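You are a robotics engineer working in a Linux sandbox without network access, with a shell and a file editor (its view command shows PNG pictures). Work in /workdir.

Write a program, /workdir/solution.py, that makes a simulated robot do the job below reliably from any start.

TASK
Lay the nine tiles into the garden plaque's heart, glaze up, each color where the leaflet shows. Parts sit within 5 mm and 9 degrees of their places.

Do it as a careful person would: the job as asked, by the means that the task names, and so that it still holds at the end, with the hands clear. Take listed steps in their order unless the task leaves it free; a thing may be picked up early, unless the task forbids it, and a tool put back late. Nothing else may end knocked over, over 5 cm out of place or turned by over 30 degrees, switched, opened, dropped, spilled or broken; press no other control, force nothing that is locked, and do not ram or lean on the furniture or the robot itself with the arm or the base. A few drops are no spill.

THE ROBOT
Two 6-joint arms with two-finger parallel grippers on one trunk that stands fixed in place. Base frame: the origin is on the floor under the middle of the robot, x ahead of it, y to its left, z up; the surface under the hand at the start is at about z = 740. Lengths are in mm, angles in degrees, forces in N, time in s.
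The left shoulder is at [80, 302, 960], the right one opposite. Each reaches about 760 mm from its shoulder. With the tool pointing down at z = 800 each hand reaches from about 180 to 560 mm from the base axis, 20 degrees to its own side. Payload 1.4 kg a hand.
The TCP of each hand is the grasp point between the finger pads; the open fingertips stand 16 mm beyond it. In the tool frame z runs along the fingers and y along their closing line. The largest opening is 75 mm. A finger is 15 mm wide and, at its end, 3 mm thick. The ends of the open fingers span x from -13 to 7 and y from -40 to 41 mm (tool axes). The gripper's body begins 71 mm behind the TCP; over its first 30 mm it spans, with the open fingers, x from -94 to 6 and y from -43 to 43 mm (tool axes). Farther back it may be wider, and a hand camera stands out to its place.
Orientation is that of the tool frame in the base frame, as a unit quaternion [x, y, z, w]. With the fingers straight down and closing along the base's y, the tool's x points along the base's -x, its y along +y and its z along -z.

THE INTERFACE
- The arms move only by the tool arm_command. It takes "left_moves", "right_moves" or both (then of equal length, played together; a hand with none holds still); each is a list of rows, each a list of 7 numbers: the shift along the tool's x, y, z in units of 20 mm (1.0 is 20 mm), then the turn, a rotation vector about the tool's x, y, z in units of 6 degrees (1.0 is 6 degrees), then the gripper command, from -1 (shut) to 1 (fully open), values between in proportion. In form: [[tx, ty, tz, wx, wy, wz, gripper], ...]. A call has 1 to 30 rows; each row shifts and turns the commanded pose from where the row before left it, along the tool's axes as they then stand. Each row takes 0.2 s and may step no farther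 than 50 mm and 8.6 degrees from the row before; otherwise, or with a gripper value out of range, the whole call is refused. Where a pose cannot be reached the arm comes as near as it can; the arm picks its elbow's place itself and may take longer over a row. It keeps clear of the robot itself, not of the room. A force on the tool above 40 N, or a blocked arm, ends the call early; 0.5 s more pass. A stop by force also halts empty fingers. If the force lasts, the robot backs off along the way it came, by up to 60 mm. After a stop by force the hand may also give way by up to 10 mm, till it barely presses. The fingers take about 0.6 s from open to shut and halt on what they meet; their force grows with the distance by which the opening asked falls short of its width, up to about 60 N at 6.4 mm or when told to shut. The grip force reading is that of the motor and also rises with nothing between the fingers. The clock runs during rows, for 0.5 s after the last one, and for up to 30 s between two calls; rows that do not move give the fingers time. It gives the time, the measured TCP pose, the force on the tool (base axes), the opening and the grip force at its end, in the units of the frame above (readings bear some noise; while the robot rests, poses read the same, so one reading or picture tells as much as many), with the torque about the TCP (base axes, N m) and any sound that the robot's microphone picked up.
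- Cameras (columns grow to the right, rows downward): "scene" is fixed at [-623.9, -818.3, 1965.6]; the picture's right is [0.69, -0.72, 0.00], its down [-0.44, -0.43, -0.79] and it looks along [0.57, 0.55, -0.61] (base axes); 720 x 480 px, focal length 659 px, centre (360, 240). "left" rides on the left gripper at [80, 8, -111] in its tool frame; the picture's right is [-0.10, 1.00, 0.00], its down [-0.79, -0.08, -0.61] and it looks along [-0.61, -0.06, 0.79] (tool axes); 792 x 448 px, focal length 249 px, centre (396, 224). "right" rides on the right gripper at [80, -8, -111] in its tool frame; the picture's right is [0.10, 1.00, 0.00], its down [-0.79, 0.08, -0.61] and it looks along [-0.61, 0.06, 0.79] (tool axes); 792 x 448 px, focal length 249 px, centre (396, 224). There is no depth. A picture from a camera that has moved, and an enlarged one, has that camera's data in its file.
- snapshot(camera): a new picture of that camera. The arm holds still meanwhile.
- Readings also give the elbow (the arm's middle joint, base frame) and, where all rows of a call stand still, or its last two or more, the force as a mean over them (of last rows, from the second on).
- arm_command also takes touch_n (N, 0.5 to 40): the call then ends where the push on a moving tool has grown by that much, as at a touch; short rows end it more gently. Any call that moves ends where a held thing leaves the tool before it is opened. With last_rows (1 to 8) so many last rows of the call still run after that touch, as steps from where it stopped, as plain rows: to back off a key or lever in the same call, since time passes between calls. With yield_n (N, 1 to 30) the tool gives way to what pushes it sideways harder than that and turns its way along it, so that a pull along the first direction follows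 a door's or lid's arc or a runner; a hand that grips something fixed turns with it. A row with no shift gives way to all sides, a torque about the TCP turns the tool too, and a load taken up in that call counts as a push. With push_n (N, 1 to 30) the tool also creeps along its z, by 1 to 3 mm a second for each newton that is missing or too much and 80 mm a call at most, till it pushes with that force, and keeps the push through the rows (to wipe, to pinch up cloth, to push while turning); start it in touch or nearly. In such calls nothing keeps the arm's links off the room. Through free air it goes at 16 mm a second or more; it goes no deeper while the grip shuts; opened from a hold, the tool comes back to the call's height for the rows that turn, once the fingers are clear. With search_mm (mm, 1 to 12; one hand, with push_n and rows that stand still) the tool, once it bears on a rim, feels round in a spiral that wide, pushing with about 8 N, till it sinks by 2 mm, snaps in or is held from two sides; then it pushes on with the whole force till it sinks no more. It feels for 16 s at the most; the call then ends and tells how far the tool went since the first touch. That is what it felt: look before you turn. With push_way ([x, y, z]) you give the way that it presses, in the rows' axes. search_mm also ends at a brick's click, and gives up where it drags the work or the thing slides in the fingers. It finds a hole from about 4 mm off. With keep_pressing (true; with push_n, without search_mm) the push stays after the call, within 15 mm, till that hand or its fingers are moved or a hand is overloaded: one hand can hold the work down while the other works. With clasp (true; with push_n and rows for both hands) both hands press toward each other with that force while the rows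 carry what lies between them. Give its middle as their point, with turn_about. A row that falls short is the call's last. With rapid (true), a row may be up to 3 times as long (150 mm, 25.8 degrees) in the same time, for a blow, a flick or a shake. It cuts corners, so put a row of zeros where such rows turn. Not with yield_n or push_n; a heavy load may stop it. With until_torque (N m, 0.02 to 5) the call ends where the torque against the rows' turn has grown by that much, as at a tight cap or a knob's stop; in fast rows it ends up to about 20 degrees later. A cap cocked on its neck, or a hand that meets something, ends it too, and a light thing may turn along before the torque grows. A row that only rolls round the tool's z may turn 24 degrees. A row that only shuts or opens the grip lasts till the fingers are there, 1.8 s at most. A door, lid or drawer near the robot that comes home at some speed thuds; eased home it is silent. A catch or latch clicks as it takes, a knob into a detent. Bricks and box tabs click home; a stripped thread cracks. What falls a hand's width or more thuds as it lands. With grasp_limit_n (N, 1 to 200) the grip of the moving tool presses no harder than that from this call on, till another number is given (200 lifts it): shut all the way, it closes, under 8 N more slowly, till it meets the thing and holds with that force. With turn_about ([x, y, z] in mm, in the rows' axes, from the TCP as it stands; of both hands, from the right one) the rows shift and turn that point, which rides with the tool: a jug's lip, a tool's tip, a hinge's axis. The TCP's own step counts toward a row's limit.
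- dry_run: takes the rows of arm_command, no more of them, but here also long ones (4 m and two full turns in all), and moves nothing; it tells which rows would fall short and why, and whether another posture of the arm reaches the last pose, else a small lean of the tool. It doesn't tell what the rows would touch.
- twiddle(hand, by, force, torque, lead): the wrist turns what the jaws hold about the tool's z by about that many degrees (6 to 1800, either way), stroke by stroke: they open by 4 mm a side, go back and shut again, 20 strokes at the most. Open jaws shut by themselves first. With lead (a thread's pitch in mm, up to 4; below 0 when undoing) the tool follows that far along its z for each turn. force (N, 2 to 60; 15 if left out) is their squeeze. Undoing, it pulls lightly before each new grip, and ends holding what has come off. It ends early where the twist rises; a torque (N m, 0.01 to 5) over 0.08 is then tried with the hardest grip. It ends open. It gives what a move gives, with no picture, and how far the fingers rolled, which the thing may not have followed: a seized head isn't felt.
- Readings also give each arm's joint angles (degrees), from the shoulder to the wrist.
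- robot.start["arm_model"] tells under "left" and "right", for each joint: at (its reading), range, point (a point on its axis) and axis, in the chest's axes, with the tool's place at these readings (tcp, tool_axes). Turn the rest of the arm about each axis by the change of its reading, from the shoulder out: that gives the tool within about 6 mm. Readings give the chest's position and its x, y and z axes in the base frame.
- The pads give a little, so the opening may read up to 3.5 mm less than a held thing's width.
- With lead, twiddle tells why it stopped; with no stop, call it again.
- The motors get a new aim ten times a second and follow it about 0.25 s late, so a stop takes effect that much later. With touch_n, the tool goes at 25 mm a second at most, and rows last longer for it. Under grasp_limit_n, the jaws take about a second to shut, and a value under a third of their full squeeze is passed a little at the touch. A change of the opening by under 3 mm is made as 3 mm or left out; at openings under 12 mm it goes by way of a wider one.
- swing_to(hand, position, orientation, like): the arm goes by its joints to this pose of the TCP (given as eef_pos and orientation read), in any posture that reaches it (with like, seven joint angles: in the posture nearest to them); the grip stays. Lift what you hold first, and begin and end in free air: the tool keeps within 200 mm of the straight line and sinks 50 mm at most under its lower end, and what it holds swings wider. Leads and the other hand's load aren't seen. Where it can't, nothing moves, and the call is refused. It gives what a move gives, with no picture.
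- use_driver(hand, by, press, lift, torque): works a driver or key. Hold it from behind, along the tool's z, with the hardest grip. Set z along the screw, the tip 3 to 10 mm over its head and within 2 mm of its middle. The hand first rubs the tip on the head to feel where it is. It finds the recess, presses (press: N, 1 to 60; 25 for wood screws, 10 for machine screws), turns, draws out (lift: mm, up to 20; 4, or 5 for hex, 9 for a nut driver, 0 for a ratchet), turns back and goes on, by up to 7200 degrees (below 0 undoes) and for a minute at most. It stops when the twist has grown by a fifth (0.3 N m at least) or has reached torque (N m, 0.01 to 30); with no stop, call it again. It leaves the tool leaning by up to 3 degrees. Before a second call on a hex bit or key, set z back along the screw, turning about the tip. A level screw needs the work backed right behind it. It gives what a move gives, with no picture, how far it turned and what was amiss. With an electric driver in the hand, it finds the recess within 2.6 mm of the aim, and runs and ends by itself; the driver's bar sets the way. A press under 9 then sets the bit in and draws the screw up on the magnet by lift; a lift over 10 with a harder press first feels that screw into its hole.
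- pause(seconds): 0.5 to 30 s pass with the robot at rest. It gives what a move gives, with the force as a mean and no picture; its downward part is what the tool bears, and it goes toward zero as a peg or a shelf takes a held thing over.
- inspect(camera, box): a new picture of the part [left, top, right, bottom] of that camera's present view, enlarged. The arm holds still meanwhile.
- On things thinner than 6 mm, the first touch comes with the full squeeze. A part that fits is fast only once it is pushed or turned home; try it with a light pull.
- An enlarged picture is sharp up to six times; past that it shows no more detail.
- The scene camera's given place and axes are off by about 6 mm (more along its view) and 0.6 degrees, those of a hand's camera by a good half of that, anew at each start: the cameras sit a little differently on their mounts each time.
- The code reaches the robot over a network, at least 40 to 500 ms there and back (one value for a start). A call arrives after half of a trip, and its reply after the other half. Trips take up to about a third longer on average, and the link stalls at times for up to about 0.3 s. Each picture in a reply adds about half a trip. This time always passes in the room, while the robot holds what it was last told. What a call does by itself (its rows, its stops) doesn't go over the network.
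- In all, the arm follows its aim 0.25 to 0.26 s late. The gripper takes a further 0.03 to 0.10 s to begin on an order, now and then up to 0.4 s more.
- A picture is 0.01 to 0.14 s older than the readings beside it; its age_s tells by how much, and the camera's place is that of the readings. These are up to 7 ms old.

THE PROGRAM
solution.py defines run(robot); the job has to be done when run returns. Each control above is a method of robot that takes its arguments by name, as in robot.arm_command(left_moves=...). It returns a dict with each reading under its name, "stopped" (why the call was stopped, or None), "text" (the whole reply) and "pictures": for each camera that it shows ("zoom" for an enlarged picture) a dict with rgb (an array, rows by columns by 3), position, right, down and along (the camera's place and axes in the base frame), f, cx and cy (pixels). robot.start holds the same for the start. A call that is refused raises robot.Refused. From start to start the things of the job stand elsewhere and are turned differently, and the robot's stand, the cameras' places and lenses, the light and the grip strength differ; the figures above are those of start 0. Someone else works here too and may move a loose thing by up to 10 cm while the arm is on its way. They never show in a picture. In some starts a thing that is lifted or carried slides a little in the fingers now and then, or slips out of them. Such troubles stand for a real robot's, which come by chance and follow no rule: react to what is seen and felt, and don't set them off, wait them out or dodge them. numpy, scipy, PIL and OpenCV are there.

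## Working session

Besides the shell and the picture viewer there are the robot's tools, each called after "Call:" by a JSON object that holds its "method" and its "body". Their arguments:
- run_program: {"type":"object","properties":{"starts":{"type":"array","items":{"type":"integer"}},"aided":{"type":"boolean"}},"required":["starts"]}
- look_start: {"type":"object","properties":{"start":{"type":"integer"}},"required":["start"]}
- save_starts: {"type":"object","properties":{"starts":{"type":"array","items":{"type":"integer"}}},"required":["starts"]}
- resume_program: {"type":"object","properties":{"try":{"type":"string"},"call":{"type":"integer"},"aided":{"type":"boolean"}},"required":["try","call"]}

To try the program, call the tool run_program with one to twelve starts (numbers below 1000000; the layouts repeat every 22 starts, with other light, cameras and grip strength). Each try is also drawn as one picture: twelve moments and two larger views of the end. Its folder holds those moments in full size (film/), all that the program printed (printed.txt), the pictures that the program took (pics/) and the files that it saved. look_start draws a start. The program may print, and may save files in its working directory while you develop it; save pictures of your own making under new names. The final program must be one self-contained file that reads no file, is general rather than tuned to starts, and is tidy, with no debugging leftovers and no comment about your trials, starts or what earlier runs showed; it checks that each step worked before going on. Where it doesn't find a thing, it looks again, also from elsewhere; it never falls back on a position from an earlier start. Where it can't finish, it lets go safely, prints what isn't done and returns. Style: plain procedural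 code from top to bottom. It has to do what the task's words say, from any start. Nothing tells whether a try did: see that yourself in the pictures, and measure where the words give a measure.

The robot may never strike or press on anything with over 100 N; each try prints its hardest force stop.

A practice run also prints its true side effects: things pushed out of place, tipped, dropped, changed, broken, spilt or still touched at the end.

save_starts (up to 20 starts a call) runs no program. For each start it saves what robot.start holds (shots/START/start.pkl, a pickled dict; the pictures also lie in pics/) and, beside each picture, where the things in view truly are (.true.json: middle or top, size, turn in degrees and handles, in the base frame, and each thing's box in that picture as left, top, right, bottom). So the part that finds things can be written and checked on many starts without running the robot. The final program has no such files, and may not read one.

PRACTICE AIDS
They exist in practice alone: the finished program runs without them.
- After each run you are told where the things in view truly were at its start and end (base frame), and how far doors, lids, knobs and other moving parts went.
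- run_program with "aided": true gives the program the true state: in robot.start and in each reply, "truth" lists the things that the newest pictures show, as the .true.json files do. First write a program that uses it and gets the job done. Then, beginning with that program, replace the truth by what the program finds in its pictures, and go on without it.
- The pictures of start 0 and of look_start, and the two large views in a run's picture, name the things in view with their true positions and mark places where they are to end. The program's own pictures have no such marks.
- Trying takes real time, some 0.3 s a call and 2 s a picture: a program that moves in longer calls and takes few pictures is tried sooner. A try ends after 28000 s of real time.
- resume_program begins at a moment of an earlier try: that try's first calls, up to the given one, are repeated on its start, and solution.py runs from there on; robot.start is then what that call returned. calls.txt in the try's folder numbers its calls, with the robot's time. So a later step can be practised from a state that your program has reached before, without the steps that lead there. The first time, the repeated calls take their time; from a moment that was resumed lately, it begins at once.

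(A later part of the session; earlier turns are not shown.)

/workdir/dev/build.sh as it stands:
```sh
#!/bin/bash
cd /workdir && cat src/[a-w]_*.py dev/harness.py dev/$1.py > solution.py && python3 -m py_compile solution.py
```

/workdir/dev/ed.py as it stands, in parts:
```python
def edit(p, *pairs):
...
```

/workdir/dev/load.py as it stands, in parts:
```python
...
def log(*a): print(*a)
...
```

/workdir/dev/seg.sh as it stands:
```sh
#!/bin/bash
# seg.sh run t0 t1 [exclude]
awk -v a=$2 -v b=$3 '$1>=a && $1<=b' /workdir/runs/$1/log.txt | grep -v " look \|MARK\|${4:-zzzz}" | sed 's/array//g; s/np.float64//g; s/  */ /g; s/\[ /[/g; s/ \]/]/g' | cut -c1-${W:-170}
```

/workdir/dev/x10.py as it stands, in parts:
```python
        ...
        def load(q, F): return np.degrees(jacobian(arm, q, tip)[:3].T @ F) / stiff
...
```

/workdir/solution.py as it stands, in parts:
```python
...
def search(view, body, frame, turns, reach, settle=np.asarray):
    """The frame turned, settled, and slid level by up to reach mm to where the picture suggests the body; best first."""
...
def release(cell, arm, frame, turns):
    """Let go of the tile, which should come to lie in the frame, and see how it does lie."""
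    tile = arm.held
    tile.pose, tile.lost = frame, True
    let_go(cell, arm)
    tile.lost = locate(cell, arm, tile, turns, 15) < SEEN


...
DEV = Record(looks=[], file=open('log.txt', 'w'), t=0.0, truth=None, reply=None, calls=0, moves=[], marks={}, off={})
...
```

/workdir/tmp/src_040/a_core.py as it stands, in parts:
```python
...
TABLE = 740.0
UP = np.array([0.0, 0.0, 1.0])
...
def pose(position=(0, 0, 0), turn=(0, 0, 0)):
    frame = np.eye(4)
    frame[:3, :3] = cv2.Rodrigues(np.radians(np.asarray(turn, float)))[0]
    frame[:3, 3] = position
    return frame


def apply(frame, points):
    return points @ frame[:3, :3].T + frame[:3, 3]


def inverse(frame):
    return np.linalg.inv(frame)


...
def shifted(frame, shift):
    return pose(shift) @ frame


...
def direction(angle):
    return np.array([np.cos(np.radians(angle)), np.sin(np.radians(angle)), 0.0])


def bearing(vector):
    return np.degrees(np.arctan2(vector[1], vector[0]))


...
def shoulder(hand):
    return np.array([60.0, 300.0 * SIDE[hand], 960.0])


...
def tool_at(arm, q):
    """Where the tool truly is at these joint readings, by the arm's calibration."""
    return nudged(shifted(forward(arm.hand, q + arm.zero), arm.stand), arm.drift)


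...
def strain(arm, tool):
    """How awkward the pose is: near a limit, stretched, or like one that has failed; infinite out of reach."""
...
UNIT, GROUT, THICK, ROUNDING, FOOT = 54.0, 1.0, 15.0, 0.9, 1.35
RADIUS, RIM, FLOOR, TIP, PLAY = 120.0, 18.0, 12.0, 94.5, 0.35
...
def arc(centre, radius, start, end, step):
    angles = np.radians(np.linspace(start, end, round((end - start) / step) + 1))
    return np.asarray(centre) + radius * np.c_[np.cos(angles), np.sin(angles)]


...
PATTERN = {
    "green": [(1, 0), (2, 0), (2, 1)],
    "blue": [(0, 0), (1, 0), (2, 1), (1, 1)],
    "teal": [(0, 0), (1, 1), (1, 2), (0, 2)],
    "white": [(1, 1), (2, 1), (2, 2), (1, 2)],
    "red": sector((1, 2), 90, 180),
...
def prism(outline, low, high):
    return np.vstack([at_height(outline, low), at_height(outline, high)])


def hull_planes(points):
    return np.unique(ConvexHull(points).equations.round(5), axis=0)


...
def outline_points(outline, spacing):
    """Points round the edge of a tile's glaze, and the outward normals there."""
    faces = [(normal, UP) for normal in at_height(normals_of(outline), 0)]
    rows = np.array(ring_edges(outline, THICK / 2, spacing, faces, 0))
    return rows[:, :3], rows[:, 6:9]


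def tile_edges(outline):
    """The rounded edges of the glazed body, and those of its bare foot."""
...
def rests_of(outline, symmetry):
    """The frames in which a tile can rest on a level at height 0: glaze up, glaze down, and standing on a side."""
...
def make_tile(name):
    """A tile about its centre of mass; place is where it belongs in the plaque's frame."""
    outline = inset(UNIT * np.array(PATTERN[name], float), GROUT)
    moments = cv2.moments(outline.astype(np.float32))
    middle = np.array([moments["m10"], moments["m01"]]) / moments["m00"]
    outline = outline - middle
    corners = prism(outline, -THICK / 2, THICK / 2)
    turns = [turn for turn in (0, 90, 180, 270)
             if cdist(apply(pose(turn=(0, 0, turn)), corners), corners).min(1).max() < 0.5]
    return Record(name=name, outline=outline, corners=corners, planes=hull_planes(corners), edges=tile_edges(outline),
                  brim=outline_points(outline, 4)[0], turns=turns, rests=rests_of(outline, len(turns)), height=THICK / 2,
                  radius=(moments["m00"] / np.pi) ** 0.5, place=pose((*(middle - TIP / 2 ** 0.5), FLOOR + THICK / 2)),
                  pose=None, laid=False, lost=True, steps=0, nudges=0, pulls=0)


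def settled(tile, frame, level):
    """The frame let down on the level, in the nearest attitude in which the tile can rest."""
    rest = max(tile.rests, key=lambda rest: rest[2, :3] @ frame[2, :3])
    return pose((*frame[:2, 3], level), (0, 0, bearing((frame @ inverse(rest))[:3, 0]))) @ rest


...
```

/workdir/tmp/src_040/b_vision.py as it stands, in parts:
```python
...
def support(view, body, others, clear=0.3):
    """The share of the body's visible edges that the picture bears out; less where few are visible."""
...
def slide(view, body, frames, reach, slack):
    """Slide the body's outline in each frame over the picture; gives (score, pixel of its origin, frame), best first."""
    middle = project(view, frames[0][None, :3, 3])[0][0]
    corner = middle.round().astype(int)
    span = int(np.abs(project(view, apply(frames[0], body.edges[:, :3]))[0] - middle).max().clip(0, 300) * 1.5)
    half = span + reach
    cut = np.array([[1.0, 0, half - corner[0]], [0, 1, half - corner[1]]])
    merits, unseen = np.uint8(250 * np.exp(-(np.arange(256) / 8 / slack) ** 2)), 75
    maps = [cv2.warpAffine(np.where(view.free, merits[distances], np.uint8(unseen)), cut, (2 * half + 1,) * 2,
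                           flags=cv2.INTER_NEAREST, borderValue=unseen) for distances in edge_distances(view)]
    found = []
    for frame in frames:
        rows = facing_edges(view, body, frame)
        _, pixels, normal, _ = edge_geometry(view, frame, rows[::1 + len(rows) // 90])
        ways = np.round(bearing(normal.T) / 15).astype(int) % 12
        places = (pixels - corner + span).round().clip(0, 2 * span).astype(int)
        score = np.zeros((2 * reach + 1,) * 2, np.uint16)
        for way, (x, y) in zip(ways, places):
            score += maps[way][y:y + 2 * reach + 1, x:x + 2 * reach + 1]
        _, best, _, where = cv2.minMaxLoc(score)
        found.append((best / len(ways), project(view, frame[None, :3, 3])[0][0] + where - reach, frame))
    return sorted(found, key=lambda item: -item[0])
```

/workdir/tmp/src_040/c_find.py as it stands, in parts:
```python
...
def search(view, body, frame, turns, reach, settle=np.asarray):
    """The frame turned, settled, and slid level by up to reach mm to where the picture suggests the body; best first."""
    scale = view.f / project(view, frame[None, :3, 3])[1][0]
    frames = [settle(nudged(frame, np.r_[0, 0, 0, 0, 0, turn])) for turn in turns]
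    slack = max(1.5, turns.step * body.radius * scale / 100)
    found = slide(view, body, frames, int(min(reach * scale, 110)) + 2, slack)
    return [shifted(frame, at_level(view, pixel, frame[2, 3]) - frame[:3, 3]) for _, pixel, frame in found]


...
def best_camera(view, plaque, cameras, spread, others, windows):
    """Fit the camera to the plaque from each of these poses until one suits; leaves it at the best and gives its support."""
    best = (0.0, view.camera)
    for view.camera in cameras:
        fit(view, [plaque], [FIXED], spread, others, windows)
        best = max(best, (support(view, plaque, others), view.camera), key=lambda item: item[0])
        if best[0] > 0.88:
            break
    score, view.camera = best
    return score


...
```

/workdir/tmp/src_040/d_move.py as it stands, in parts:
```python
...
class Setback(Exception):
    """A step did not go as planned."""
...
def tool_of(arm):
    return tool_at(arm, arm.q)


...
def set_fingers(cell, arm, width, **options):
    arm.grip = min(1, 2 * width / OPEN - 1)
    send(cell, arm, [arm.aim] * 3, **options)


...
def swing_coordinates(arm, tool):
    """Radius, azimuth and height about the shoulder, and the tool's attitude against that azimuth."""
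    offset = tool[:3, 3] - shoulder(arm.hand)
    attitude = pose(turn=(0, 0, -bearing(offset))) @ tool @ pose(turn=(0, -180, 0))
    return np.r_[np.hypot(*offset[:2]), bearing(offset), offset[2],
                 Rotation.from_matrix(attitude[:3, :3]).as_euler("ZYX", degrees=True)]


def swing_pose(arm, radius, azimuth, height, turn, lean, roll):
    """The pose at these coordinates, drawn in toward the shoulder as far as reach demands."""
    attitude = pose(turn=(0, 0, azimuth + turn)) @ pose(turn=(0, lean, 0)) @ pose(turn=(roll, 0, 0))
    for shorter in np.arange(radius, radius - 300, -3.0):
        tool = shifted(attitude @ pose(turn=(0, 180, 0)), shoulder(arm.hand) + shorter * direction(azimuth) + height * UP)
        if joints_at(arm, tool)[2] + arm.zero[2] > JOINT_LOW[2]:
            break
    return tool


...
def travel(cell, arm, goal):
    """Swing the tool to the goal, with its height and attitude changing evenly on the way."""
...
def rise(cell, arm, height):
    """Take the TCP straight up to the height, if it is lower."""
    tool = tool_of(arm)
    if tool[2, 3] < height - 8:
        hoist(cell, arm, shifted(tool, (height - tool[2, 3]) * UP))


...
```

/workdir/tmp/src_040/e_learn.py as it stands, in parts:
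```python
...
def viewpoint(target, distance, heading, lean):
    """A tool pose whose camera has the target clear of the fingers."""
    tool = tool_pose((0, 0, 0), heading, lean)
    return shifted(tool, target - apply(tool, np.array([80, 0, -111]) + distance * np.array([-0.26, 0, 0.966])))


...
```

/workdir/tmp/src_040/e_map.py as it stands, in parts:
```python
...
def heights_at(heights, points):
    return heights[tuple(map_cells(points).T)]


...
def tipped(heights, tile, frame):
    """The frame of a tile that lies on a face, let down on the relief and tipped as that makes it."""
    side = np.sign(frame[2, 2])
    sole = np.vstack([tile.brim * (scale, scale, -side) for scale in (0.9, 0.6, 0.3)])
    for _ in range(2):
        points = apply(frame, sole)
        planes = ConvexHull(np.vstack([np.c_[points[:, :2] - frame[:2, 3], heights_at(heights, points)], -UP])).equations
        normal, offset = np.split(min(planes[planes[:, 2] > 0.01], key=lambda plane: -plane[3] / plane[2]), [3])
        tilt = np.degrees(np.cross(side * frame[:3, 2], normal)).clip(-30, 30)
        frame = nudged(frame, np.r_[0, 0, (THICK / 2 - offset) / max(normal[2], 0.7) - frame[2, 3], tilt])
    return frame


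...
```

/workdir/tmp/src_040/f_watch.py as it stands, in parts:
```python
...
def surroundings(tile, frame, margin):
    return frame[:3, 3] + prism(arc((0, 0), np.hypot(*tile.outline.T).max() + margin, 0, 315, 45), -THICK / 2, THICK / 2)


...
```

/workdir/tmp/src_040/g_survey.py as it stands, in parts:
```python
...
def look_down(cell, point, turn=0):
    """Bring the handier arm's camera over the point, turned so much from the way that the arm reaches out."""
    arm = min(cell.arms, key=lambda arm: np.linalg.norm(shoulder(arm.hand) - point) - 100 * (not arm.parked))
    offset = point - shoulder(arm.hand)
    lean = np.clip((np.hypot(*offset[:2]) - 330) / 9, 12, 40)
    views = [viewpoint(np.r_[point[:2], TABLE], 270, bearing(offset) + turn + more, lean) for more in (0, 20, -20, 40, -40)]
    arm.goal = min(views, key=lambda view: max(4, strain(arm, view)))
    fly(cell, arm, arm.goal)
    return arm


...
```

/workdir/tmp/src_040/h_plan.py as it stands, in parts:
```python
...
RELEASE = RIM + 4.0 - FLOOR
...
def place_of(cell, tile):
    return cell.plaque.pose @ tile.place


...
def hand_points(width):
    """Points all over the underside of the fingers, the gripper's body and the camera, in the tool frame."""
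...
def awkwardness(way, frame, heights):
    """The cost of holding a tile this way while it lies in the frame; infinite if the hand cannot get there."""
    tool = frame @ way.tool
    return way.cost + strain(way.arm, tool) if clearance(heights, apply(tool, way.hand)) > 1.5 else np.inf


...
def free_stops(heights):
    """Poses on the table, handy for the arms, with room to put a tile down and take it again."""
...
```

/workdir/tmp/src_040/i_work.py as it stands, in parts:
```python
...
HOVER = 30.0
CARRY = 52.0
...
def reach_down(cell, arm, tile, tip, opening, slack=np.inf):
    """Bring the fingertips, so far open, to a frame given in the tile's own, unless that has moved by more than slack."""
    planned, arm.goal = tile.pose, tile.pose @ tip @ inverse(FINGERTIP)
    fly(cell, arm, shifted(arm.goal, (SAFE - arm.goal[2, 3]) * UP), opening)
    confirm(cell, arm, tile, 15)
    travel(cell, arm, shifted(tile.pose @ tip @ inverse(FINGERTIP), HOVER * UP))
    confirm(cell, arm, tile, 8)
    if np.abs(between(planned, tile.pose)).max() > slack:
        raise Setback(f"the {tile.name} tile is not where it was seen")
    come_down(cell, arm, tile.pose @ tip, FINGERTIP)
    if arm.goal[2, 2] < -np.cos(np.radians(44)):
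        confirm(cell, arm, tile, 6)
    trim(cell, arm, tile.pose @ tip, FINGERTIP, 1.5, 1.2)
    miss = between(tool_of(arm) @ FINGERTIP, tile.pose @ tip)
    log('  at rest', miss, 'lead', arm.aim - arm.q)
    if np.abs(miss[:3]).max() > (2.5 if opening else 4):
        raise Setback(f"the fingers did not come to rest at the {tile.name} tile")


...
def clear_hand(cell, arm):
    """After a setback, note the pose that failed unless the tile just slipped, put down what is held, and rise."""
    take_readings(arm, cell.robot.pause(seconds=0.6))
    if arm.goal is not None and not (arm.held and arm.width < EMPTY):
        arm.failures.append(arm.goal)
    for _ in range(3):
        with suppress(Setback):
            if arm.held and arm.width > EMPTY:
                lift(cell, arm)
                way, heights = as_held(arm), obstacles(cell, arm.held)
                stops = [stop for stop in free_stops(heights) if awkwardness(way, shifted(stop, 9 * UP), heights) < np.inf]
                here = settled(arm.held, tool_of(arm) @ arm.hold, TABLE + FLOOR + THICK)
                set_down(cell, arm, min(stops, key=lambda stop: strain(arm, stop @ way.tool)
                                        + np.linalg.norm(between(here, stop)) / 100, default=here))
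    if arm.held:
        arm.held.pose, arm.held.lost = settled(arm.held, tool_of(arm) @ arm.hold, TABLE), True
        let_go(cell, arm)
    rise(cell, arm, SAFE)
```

```bash
cd /workdir/dev; python3 - <<'E'
exec(open('load.py').read())
for run,t in (('024_start0',545.1),('024_start0',582.2),('025_start0',740.9),('025_start3',488.9),('029_start0',1323.7),('029_start3',767.5),('029_start9',490.7),('035_start112',377.9),('035_start124',419.6),('037_start112',1213.1),('037_start117',949.4),('037_start125',525.6),('037_start125',1009.3)):
    try:
        R=pickle.load(open(f'/workdir/runs/{run}/log.pkl','rb'))
    except Exception as e: print(run,'x'); continue
    A={a['hand']:Record(**a) for a in R['arms']}
    ms=[m for m in R['moves'] if t-14<m['t']<t+4]
    print(run,t,' | '.join('%.1f %s w%.0f z%.0f'%(m['t']-t,m['by'][:22],m['width'],tool_at(A[m['hand']],m['q'])[2,3]) for m in ms[-5:]))
E
cd ..; W=150 dev/seg.sh 035_start124 400 470 | head -30
```

```text
024_start0 545.1 -8.6 trim/come_down w72 z803 | -6.3 hoist/come_down w72 z764 | -4.1 trim/reach_down w72 z764 | -2.3 set_fingers/take w50 z764 | 2.5 set_fingers/let_go w14 z810
024_start0 582.2 -9.4 trim/come_down w72 z803 | -7.1 hoist/come_down w72 z762 | -4.9 trim/reach_down w72 z762 | -3.1 set_fingers/take w51 z762 | 2.6 set_fingers/let_go w14 z813
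025_start0 740.9 -9.0 trim/come_down w72 z804 | -6.7 hoist/come_down w72 z763 | -4.5 trim/reach_down w72 z764 | -2.6 set_fingers/take w50 z764 | 2.7 set_fingers/let_go w14 z813
025_start3 488.9 -9.5 trim/come_down w72 z801 | -7.1 hoist/come_down w72 z761 | -4.7 trim/reach_down w72 z761 | -2.7 set_fingers/take w52 z761 | 2.9 set_fingers/let_go w14 z811
029_start0 1323.7 -7.9 hoist/come_down w71 z767 | -5.8 trim/reach_down w71 z762 | -4.3 trim/reach_down w71 z765 | -2.4 set_fingers/take w50 z765 | 2.7 set_fingers/let_go w15 z805
029_start3 767.5 -7.4 trim/reach_down w72 z764 | -5.9 trim/reach_down w72 z757 | -4.3 trim/reach_down w72 z760 | -2.3 set_fingers/take w51 z760 | 3.1 set_fingers/let_go w14 z811
029_start9 490.7 -7.5 trim/come_down w72 z803 | -5.3 hoist/come_down w72 z764 | -3.5 trim/reach_down w72 z764 | -2.2 set_fingers/take w52 z765 | 2.5 set_fingers/let_go w14 z806
035_start112 377.9 -10.9 hoist/come_down w56 z763 | -8.7 trim/reach_down w56 z764 | -6.6 set_fingers/take w34 z764 | -4.2 hoist/rise w34 z814 | 2.8 set_fingers/let_go w14 z809
035_start124 419.6 -10.4 trim/come_down w72 z798 | -7.9 hoist/come_down w72 z759 | -5.7 trim/reach_down w72 z761 | -3.8 set_fingers/take w51 z761 | 2.7 set_fingers/let_go w14 z817
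037_start112 1213.1 -8.5 trim/reach_down w72 z766 | -6.9 trim/reach_down w72 z764 | -5.4 trim/reach_down w72 z764 | -3.3 set_fingers/take w50 z765 | 2.8 set_fingers/let_go w14 z810
037_start117 949.4 -8.3 hoist/come_down w51 z791 | -6.9 trim/lower_into_place w51 z790 | -3.8 trim/lower_into_place w51 z793 | -2.4 trim/lower_into_place w51 z792 | 2.6 set_fingers/let_go w14 z793
037_start125 525.6 -8.9 trim/reach_down w72 z760 | -7.3 trim/reach_down w72 z760 | -5.7 trim/reach_down w72 z760 | -3.7 set_fingers/take w51 z760 | 3.1 set_fingers/let_go w14 z813
037_start125 1009.3 -8.2 hoist/come_down w56 z762 | -6.7 trim/reach_down w56 z765 | -5.0 trim/reach_down w56 z763 | -3.0 set_fingers/take w34 z763 | 2.9 set_fingers/let_go w14 z804
 404.1 locate teal 0.97 [0.74 -1.49 0. 0. 0. 0.08] cam [-0.13 0.26 0.72] place 
 407.1 locate teal 0.94 [-0.84 -0.95 -0. 0. -0. 0.11] cam [0.15 0.17 1.07] place 
 411.7 down [0.92 -1.11 2.21 -0.7 -1.67 -0.06] lead [0.25 0.77 -0.12 -0.04 0.23 -0.1]
 411.7 locate teal 0.93 [-0.34 -0.1 -0. 0. -0. -0.17] cam [0.06 0.02 1.13] place 
 413.9 at rest [-0.42 -0.55 -0.23 -0.33 -1.57 -0.09] lead [0.35 0.03 -0.11 -0.11 0.2 -0.05]
 415.8 closed 51.3 52.0 44.4 [-0.8 -0.31 -0.45 -0.31 -1.42 -0.07]
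 419.6 TEXT stopped in row 11 (left hand): the held thing left the tool; the commanded pose is now the measured one ['stopped in row 11 (left hand): t
 419.6 SETBACK the left arm stopped short: stopped in row 11 (left hand): the held thing left the tool; the commanded pose is now the measured one
 431.8 locate teal 1.0 [-7.23 -1.34 -0. -0. -0. -67.34] cam [-0.03 0.02 0.31] place 
 431.8 PLAN teal ('left', (90.0), 15, '', 'direct') None None
 439.3 locate teal 0.97 [-0.4 -0.15 -0. 0. 0. 0.02] cam [0.07 0.03 0.83] place 
 442.2 locate teal 0.95 [-0.7 -0.88 -0. 0. -0. 0.02] cam [0.12 0.15 1.12] place 
 449.9 down [1.65 -0.76 1.03 -0.7 -1.74 0.07] lead [0.13 0.87 -0.09 -0.09 0.3 -0.16]
 449.9 locate teal 0.95 [-0.66 -0.41 0. 0. -0. -0.15] cam [0.11 0.07 0.91] place 
 452.1 at rest [-0.68 -0.35 0.8 -0.37 -1.4 0.19] lead [0.12 -0.01 -0.25 0.31 0.1 0.06]
 454.0 closed 51.3 52.0 45.4 [-0.77 -0.59 0.78 -0.27 -1.44 0.1]
 460.4 plaque 0.96 [1.19 -1.44 0.7 -0.09 -0.08 -0.03] drift [0. 0. 0.]
 460.4 held teal 0.9 [0.87 0.68 0.33 -0.8 0.15 0.19] lvl [0.58 -0.81] depth 8.2
 460.4 entry [-0.1 3.99] seat [1.06 0.43] wall 1.8 tiles 0.8
 468.7 down [2.04 -1.11 4.95 -0.46 -2.53 0.08] lead [-0.1 0.49 -1.07 0.54 0.13 0.06]
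```

```bash
cd /workdir; cat > src/HEAD.txt <<'E'
"""Lay the nine tiles into the garden plaque's heart, glaze up, as the leaflet shows.

The arms are soft and their readings are off, so the hand cameras lead. The program fits edge models of the fingers,
the plaque and the tiles to their pictures: first to calibrate each arm and to find the tiles, then before every grip
and every release. A tile is pinched by the top of its sides, put down and taken anew if the first grip cannot lay it,
lined up just above its place and let go. Every tile is then looked at where it lies, and pushed or laid again if need
be. After a setback, such as a tile that has slipped or been moved, the hands are cleared and the tile is sought again.

Lengths are in mm and angles in degrees. A frame or pose is a 4 x 4 matrix, in the base frame unless stated.
"""
E
cat > dev/final.sh <<'E'
#!/bin/bash
# builds the tidy program into $1 (default solution.py)
cd /workdir; out=${1:-solution.py}
cat src/HEAD.txt src/[a-w]_*.py | grep -v -E "^\s*(if .*: )?log\(" > $out
python3 -m py_compile $out
python3 - $out <<'P'
import ast,sys,re,builtins
src=open(sys.argv[1]).read(); tree=ast.parse(src); L=src.split('\n')
print(len(L),'lines')
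for i,l in enumerate(L,1):
    if len(l)>120: print('long',i,len(l),l.strip()[:50])
    if re.search(r'\b(DEV|log)\b',l) or l!=l.rstrip(): print('dev',i,l)
loads=[n.id for n in ast.walk(tree) if isinstance(n,ast.Name) and isinstance(n.ctx,ast.Load)]
for n in tree.body:
    names=[n.name] if isinstance(n,(ast.FunctionDef,ast.ClassDef)) else [a.asname or a.name for a in n.names] if isinstance(n,(ast.Import,ast.ImportFrom)) else [x.id for t in getattr(n,'targets',[]) for x in ast.walk(t) if isinstance(x,ast.Name)]
    for m in names:
        if m not in loads and m!='run': print('unused',m)
    if isinstance(n,ast.FunctionDef):
        ld={x.id for x in ast.walk(n) if isinstance(x,ast.Name) and isinstance(x.ctx,ast.Load)}
        st={x.id for x in ast.walk(n) if isinstance(x,ast.Name) and isinstance(x.ctx,ast.Store)}|{a.arg for a in n.args.args}
        if st-ld-{'_'}: print('unused local',n.name,st-ld-{'_'})
        if L[n.lineno-2].strip() or L[n.lineno-3].strip(): print('spacing',n.name)
print('blank runs',[src[:m.start()].count('\n') for m in re.finditer(r'\n{4,}',src)])
P
E
chmod +x dev/final.sh; dev/final.sh tmp/final.py
```

```text
1857 lines
long 249 121 brim=outline_points(outline, 4)[0], turns=turns, r
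long 502 121 """Slide the body's outline in each frame over the
long 581 121 """The frame turned, settled, and slid level by up
long 602 125 """Fit the camera to the plaque from each of these
long 741 122 tool = shifted(attitude @ pose(turn=(0, 180, 0)), 
long 970 121 planes = ConvexHull(np.vstack([np.c_[points[:, :2]
long 1009 121 return frame[:3, 3] + prism(arc((0, 0), np.hypot(*
long 1190 124 views = [viewpoint(np.r_[point[:2], TABLE], 270, b
long 1576 122 """Bring the fingertips, so far open, to a frame g
long 1742 123 stops = [stop for stop in free_stops(heights) if a
spacing pose
spacing look
spacing bodies_of
spacing get_bearings
blank runs []
```

```bash
cd /workdir; W=170 dev/seg.sh 040_start240 690 868 "entry\|gap\|pushed" | head -60
```

```text
 693.2 plaque 0.99 [-0.48 -0.64 -0.37 0.03 -0.03 -0.06] drift [1.25 2.97 0.2]
 693.2 moved green [2.08 1.28 -2.86] place [0.28 0.2 1.68]
 693.2 propped? flat 0.99 tilted 0.97 [-0.08 0.34 0.22 -0.17 0.06 -0.16]
 693.2 locate pink 0.99 [0.17 1.61 0. -0. -0. -0.23] cam [0. -0. -0.] place [-0.66 2.06 0. 0.12] up 1.0
 693.2 PLAN purple ('right', (22.5), 37, '', 'direct') None None
 716.5 locate purple 0.99 [-0.4 2.91 0. -0. -0. 0.26] cam [0.27 -0.1 -1.69] place up 1.0
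 720.2 locate purple 0.92 [0.65 -0.08 -0. 0. -0. 0.19] cam [-0.11 0.01 2.12] place up 1.0
 725.5 down [-1.41 -0.77 -3.09 -0.19 -0.09 0.27] lead [0.18 1.1 -0.15 -0.16 0.16 -0.51]
 725.5 locate purple 0.96 [0.6 -0.29 0. -0. -0. 0.87] cam [-0.1 0.05 1.5] place up 1.0
 730.2 at rest [0.09 -0.3 0.61 0.61 -0.84 0.02] lead [0.11 -0.09 -0.17 -0.21 0.07 -0.19]
 732.5 closed 48.6 50.4 41.3 [0.09 -0.3 0.61 0.61 -0.84 0.02]
 738.7 plaque 0.96 [-0.02 -0.62 0.08 0.21 0.21 0.08] drift [0. 0. 0.]
 738.7 moved red [0.76 0.97 -1.18] place [-0.87 -0.79 0.76]
 738.7 held purple 0.93 [0.74 -0.44 0.45 -0.14 -0.54 -0.05] lvl [-0.55 -0.47] depth 8.1
 747.3 down [0.99 0.31 1.11 0.25 -1.13 -0.02] lead [0.08 0.77 -0.04 -0.57 0.33 -0.21]
 749.0 plaque 0.94 [0.2 0.29 0.36 0.05 -0.14 0.04] drift [-0.02 -0.62 0.08]
 749.0 moved green [1.18 0.04 0.08] place [0.85 0.64 1.66]
 749.0 held purple 0.88 [-0.42 0.17 0.21 0.07 0.4 -0.] lvl [-0.78 -0.76] depth 8.3
 749.0 miss [-1.53 1.46 0.02 0.01 -1.09 -0.04] lead [0.08 -0.15 -0.02 -0.45 0.33 -0.2] height 11.1
 757.6 plaque 0.93 [0.24 -0.33 -0.34 0.09 0.03 -0.06] drift [0.18 -0.33 0.44]
 757.6 moved green [-1.26 -0.1 -0.12] place [-0.41 0.54 1.54]
 757.6 held purple 0.89 [0.01 0.37 0.48 1.19 2.96 3.45] lvl [-3.89 -2.01] depth 8.9
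 757.6 miss [-0.17 -0.21 -0.25 -1.11 -4.24 -3.59] lead [0.16 -0.16 -0.03 -0.18 0.23 -0.07] height 11.1
 768.2 plaque 0.84 [-0.34 1.15 -0.15 0.03 0.09 0.18] drift [0.41 -0.66 0.09]
 768.2 moved blue [-1.91 -0.38 -0.11] place [0.92 0.47 -0.53]
 768.2 moved red [1.27 -0.2 -0.49] place [0.55 -0.84 0.47]
 768.2 held purple 0.87 [-0.32 0.08 0.48 -0.16 1.94 0.15] lvl [-6.2 -1.75] depth 9.2
 768.2 miss [1.02 -1.7 0.56 -3.02 -5.71 -0.41] lead [-0.18 -0.09 -0.13 0.11 0.24 0.03] height 11.1
 777.1 plaque 0.96 [-0.62 -0.61 0.23 -0.24 -0.16 -0.26] drift [0.07 0.49 -0.06]
 777.1 moved green [-1.81 2.76 -2.78] place [-2.22 3.3 -1.24]
 777.1 held purple 0.95 [0.28 -0.41 -0.89 -1.19 -4.79 -3.9] lvl [3.18 1.48] depth 8.3
 782.1 plaque 0.97 [0.13 1.88 0.2 0.15 -0.01 0.26] drift [-0.55 -0.12 0.18]
 782.1 held purple 0.95 [-0.72 0.66 0.78 -0.26 -1.95 1.87] lvl [1.37 0.93] depth 9.1
 790.6 down [-1.31 -0.79 1.09 -0.28 1.29 -0.17] lead [-0.29 0.55 -0.23 -0.37 -0.08 0.12]
 792.3 plaque 0.94 [-0.08 -0.22 -0.14 -0.03 0.07 0.07] drift [-0.41 1.76 0.37]
 792.3 moved teal [0.89 1.8 0.07] place [1.81 0.9 0.4]
 792.3 held purple 0.93 [1.05 -0.9 -0.95 0.37 1.56 -1.33] lvl [-0.94 0.17] depth 8.1
 792.3 miss [-1.3 2.81 2.28 -0.78 -0.55 1.5] lead [-0.2 -0.31 -0.18 -0.33 0.01 -0.15] height 12.2
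 800.2 plaque 0.9 [-1.86 0.15 0.94 -0.39 -0.28 -0.67] drift [-0.5 1.54 0.23]
 800.2 moved white [-1.02 1.5 0.3] place [-1.3 1.98 0.51]
 800.2 moved red [-0.99 1.02 -0.56] place [-1.54 0.39 -0.31]
 800.2 moved pink [-1.37 1.74 0.71] place [-1.65 3.22 0.9]
 800.2 held purple 0.95 [-0.05 0.02 0.01 -0.03 0.03 -0.08] lvl [-0.33 -0.54] depth 8.1
 800.2 miss [2.25 0.28 0.02 0.16 -0.61 0.92] lead [0.1 -0.16 -0.2 -0.26 0.11 -0.26] height 12.2
 804.6 plaque 0.92 [-0.19 -0.2 -0.14 -0.03 -0. -0.02] drift [-2.35 1.69 1.17]
 804.6 held purple 0.93 [-0.04 0.02 0.02 -0.02 0.02 -0.03] lvl [0.09 -0.57] depth 8.2
 804.6 miss [0.38 -0.01 -0.81 0.47 -0.33 0.21] lead [0.09 -0.17 -0.12 -0.29 0.12 -0.25] height 12.2
 812.0 plaque 0.98 [2.2 -1.34 -1.13 0.36 0.33 0.44] drift [-2.54 1.49 1.03]
 812.0 moved white [0.85 -1.25 -0.09] place [-0.37 0.57 0.39]
 812.0 moved pink [1.19 -1.93 -1.28] place [-0.42 1.33 -0.1]
 812.0 propped? flat 0.85 tilted 0.97 [-1.28 0.29 1.19 -0.08 -0.98 0.98]
 812.0 locate purple 0.97 [0.92 -1.3 0. 0. -0. -1.38] cam [0. -0. -0.] place [0.77 -0.74 0. -1.59] up 1.0
 812.0 PLAN green None ('push', 'right', (9.8), 75.0, ([9., 1.]), 'z 761.5', 'lean 0') None
 830.4 plaque 0.92 [1.08 -0.16 -0.48 -0.19 -0.25 -0.11] drift [0. 0. 0.]
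 830.4 moved teal [-1.56 -0.96 -0.04] place [0.25 -0.06 0.36]
 830.4 moved red [0.84 -1.3 0.95] place [-0.7 -0.91 0.65]
 830.4 moved purple [0.78 -0.3 1.1] place [1.55 -1.04 -0.5]
 830.4 propped? flat 0.85 tilted 0.96 [0.61 -1.74 4.74 2.83 -2.14 -0.75]
 830.4 locate green 0.96 [0.63 -0.97 -0. 0. 0. 0.77] cam [-0. 0. -0.] place [-1.59 2.33 0. -0.47] up 1.0
 837.3 plaque 0.93 [0.11 -0.29 0.51 0.07 -0.01 -0.04] drift [1.08 -0.16 -0.48]
```

```bash
cd /workdir; python3 - <<'E'
import sys; sys.path.insert(0,'dev')
from ed import edit
edit('src/a_core.py',
(('    return Record(name=name, outline=outline, corners=corners,','\n\n\ndef settled'),
'''    return Record(name=name, outline=outline, corners=corners, planes=hull_planes(corners), edges=tile_edges(outline),
                  brim=outline_points(outline, 4)[0], turns=turns, rests=rests_of(outline, len(turns)),
                  place=pose((*(middle - TIP / 2 ** 0.5), FLOOR + THICK / 2)), radius=(moments["m00"] / np.pi) ** 0.5,
                  height=THICK / 2, pose=None, laid=False, lost=True, steps=0, nudges=0, pulls=0)'''))
edit('src/b_vision.py',
('"""Slide the body\'s outline in each frame over the picture; gives (score, pixel of its origin, frame), best first."""',
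 '"""Slide the body\'s outline in each frame over the picture; gives (score, its origin\'s pixel, frame), best first."""'))
E
grep -n "Slide the body" src/b_vision.py | awk '{print length($0)}'; python3 - <<'E'
import sys; sys.path.insert(0,'/workdir/dev')
from ed import edit
edit('src/b_vision.py',("over the picture; gives (score, its origin's pixel, frame), best first.","over the view; gives (score, its origin's pixel, frame), best first."))
edit('src/c_find.py',
('"""The frame turned, settled, and slid level by up to reach mm to where the picture suggests the body; best first."""',
 '"""The frame turned, settled, and slid level by up to reach mm to where the view suggests the body; best first."""'),
('"""Fit the camera to the plaque from each of these poses until one suits; leaves it at the best and gives its support."""',
 '"""Fit the camera to the plaque from each pose until one suits; leaves it at the best and gives its support."""'))
edit('src/d_move.py',
('''    for shorter in np.arange(radius, radius - 300, -3.0):
        tool = shifted(attitude @ pose(turn=(0, 180, 0)), shoulder(arm.hand) + shorter * direction(azimuth) + height * UP)
''','''    centred = shifted(attitude @ pose(turn=(0, 180, 0)), shoulder(arm.hand) + height * UP)
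    for shorter in np.arange(radius, radius - 300, -3.0):
        tool = shifted(centred, shorter * direction(azimuth))
'''))
edit('src/e_map.py',
('''        planes = ConvexHull(np.vstack([np.c_[points[:, :2] - frame[:2, 3], heights_at(heights, points)], -UP])).equations
''','''        under = np.c_[points[:, :2] - frame[:2, 3], heights_at(heights, points)]
        planes = ConvexHull(np.vstack([under, -UP])).equations
'''))
edit('src/f_watch.py',
('''    return frame[:3, 3] + prism(arc((0, 0), np.hypot(*tile.outline.T).max() + margin, 0, 315, 45), -THICK / 2, THICK / 2)
''','''    ring = arc((0, 0), np.hypot(*tile.outline.T).max() + margin, 0, 315, 45)
    return frame[:3, 3] + prism(ring, -THICK / 2, THICK / 2)
'''))
edit('src/g_survey.py',
('''    views = [viewpoint(np.r_[point[:2], TABLE], 270, bearing(offset) + turn + more, lean) for more in (0, 20, -20, 40, -40)]
''','''    headings = bearing(offset) + turn + np.array([0, 20, -20, 40, -40])
    views = [viewpoint(np.r_[point[:2], TABLE], 270, heading, lean) for heading in headings]
'''))
edit('src/i_work.py',
('"""Bring the fingertips, so far open, to a frame given in the tile\'s own, unless that has moved by more than slack."""',
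 '"""Bring the fingertips, so far open, to a frame given in the tile\'s own, unless it has moved by over slack mm."""'),
('''                stops = [stop for stop in free_stops(heights) if awkwardness(way, shifted(stop, 9 * UP), heights) < np.inf]
''','''                stops = [stop for stop in free_stops(heights)
                         if awkwardness(way, shifted(stop, 9 * UP), heights) < np.inf]
'''))
E
dev/final.sh tmp/final.py; tail -c 200 src/d_move.py | cat -A | tail -3;  head -3 src/e_learn.py | cat -A
```

```text
124
1862 lines
spacing pose
spacing look
spacing bodies_of
spacing get_bearings
blank runs []
    travel(cell, arm, goal)$
    anchor(cell, arm)$
$
# ---------------------------------------------------------------- learning the arms$
$
def look(cell, arm, around=None):$
```

```bash
cd /workdir; python3 - <<'E'
s=open('dev/final.sh').read()
s=s.replace('''python3 -m py_compile $out
''','''python3 -c "
import re,sys
s=open('$out').read(); open('$out','w').write(re.sub(r'\\n+(# -----)',r'\\n\\n\\n\\1',s).rstrip()+'\\n')"
python3 -m py_compile $out
''')
open('dev/final.sh','w').write(s)
E
dev/final.sh tmp/final.py; grep -B3 -A2 "^# ----" tmp/final.py | head -40
cat > dev/x20.py <<'E'

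LIMIT = 2400
_lay, _set_down = lay, set_down
DEV.rng, DEV.drops = None, {}
def sabotage(cell, arm, where, laying):
    if DEV.rng is None:
        DEV.rng = np.random.default_rng(int(abs(cell.robot.start['left_eef_pos'][0] * 100 + cell.robot.start['right_eef_pos'][1] * 10) + cell.robot.start['pictures']['left']['rgb'].sum()))
        DEV.drops = dict(zip(DEV.rng.choice(list(PATTERN), 3, replace=False), ['lift', 'carry', DEV.rng.choice(['lift', 'late', 'hover'])]))
    tile, rng = arm.held, DEV.rng
    if tile.name not in DEV.drops or not laying and DEV.drops[tile.name] != 'lift': return
    kind = DEV.drops.pop(tile.name)
    here = tool_of(arm)
    goal = shifted(where, (RELEASE + HOVER + 5 if laying else CARRY) * UP)
    goal = min((goal @ inverse(arm.hold @ pose(turn=(0, 0, t))) for t in tile.turns), key=lambda g: strain(arm, g))
    share = dict(lift=0, carry=rng.uniform(0.1, 0.9), late=rng.uniform(0.8, 1), hover=1)[kind]
    a, b = swing_coordinates(arm, here), swing_coordinates(arm, goal)
    tool = swing_pose(arm, *(a + (b - a) * share))
    tilted = tool @ pose(turn=(0, rng.uniform(-22, 22), 0))
    tool = tilted if strain(arm, tilted) < 6 else tool
    low = min(apply(tool @ arm.hold, tile.corners)[:, 2].min() - 40, apply(tool, hand_points(60))[:, 2].min() - 42)
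    tool = shifted(tool, max(0, TABLE - low) * UP)
    travel(cell, arm, tool)
    log('SETBACK sabotage', kind, tile.name, (tool[:2, 3] - cell.plaque.pose[:2, 3]).round())
    set_fingers(cell, arm, arm.width + 7)
    rise(cell, arm, tool[2, 3] + 20)
    set_fingers(cell, arm, 0)
    raise Setback('dropped')
def lay(cell, arm):
    sabotage(cell, arm, place_of(cell, arm.held), True)
    _lay(cell, arm)
def set_down(cell, arm, stop):
    if abs(stop[2, 2]) > 0.9: sabotage(cell, arm, stop, False)
    _set_down(cell, arm, stop)
E
dev/build.sh x20
```

```text
1863 lines
spacing pose
spacing look
spacing bodies_of
spacing get_bearings
blank runs []
UP = np.array([0.0, 0.0, 1.0])


# ---------------------------------------------------------------- frames

def pose(position=(0, 0, 0), turn=(0, 0, 0)):
--
    return pose(position, (0, 0, heading)) @ pose(turn=(0, 180 - lean, 0))


# ---------------------------------------------------------------- arm kinematics

SIDE = {"left": 1, "right": -1}
--
    return np.inf if spare < 2 or failures > 2.2 else max(0, 16 - spare) / 5 + max(0, 58 - elbow) / 8 + 5 * failures


# ---------------------------------------------------------------- shapes

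UNIT, GROUT, THICK, ROUNDING, FOOT = 54.0, 1.0, 15.0, 0.9, 1.35
--
    return [np.array(hull, float) for hull in hulls]


# ---------------------------------------------------------------- seeing

# Hue, its tolerance, and the least saturation of each glaze and of the tiles' bare backs.
--
    return score, pose((*found[:2, 3], TABLE), (0, 0, bearing(found[:3, 0])))


# ---------------------------------------------------------------- moving

SAFE = TABLE + 125.0
--
    anchor(cell, arm)


# ---------------------------------------------------------------- learning the arms
```

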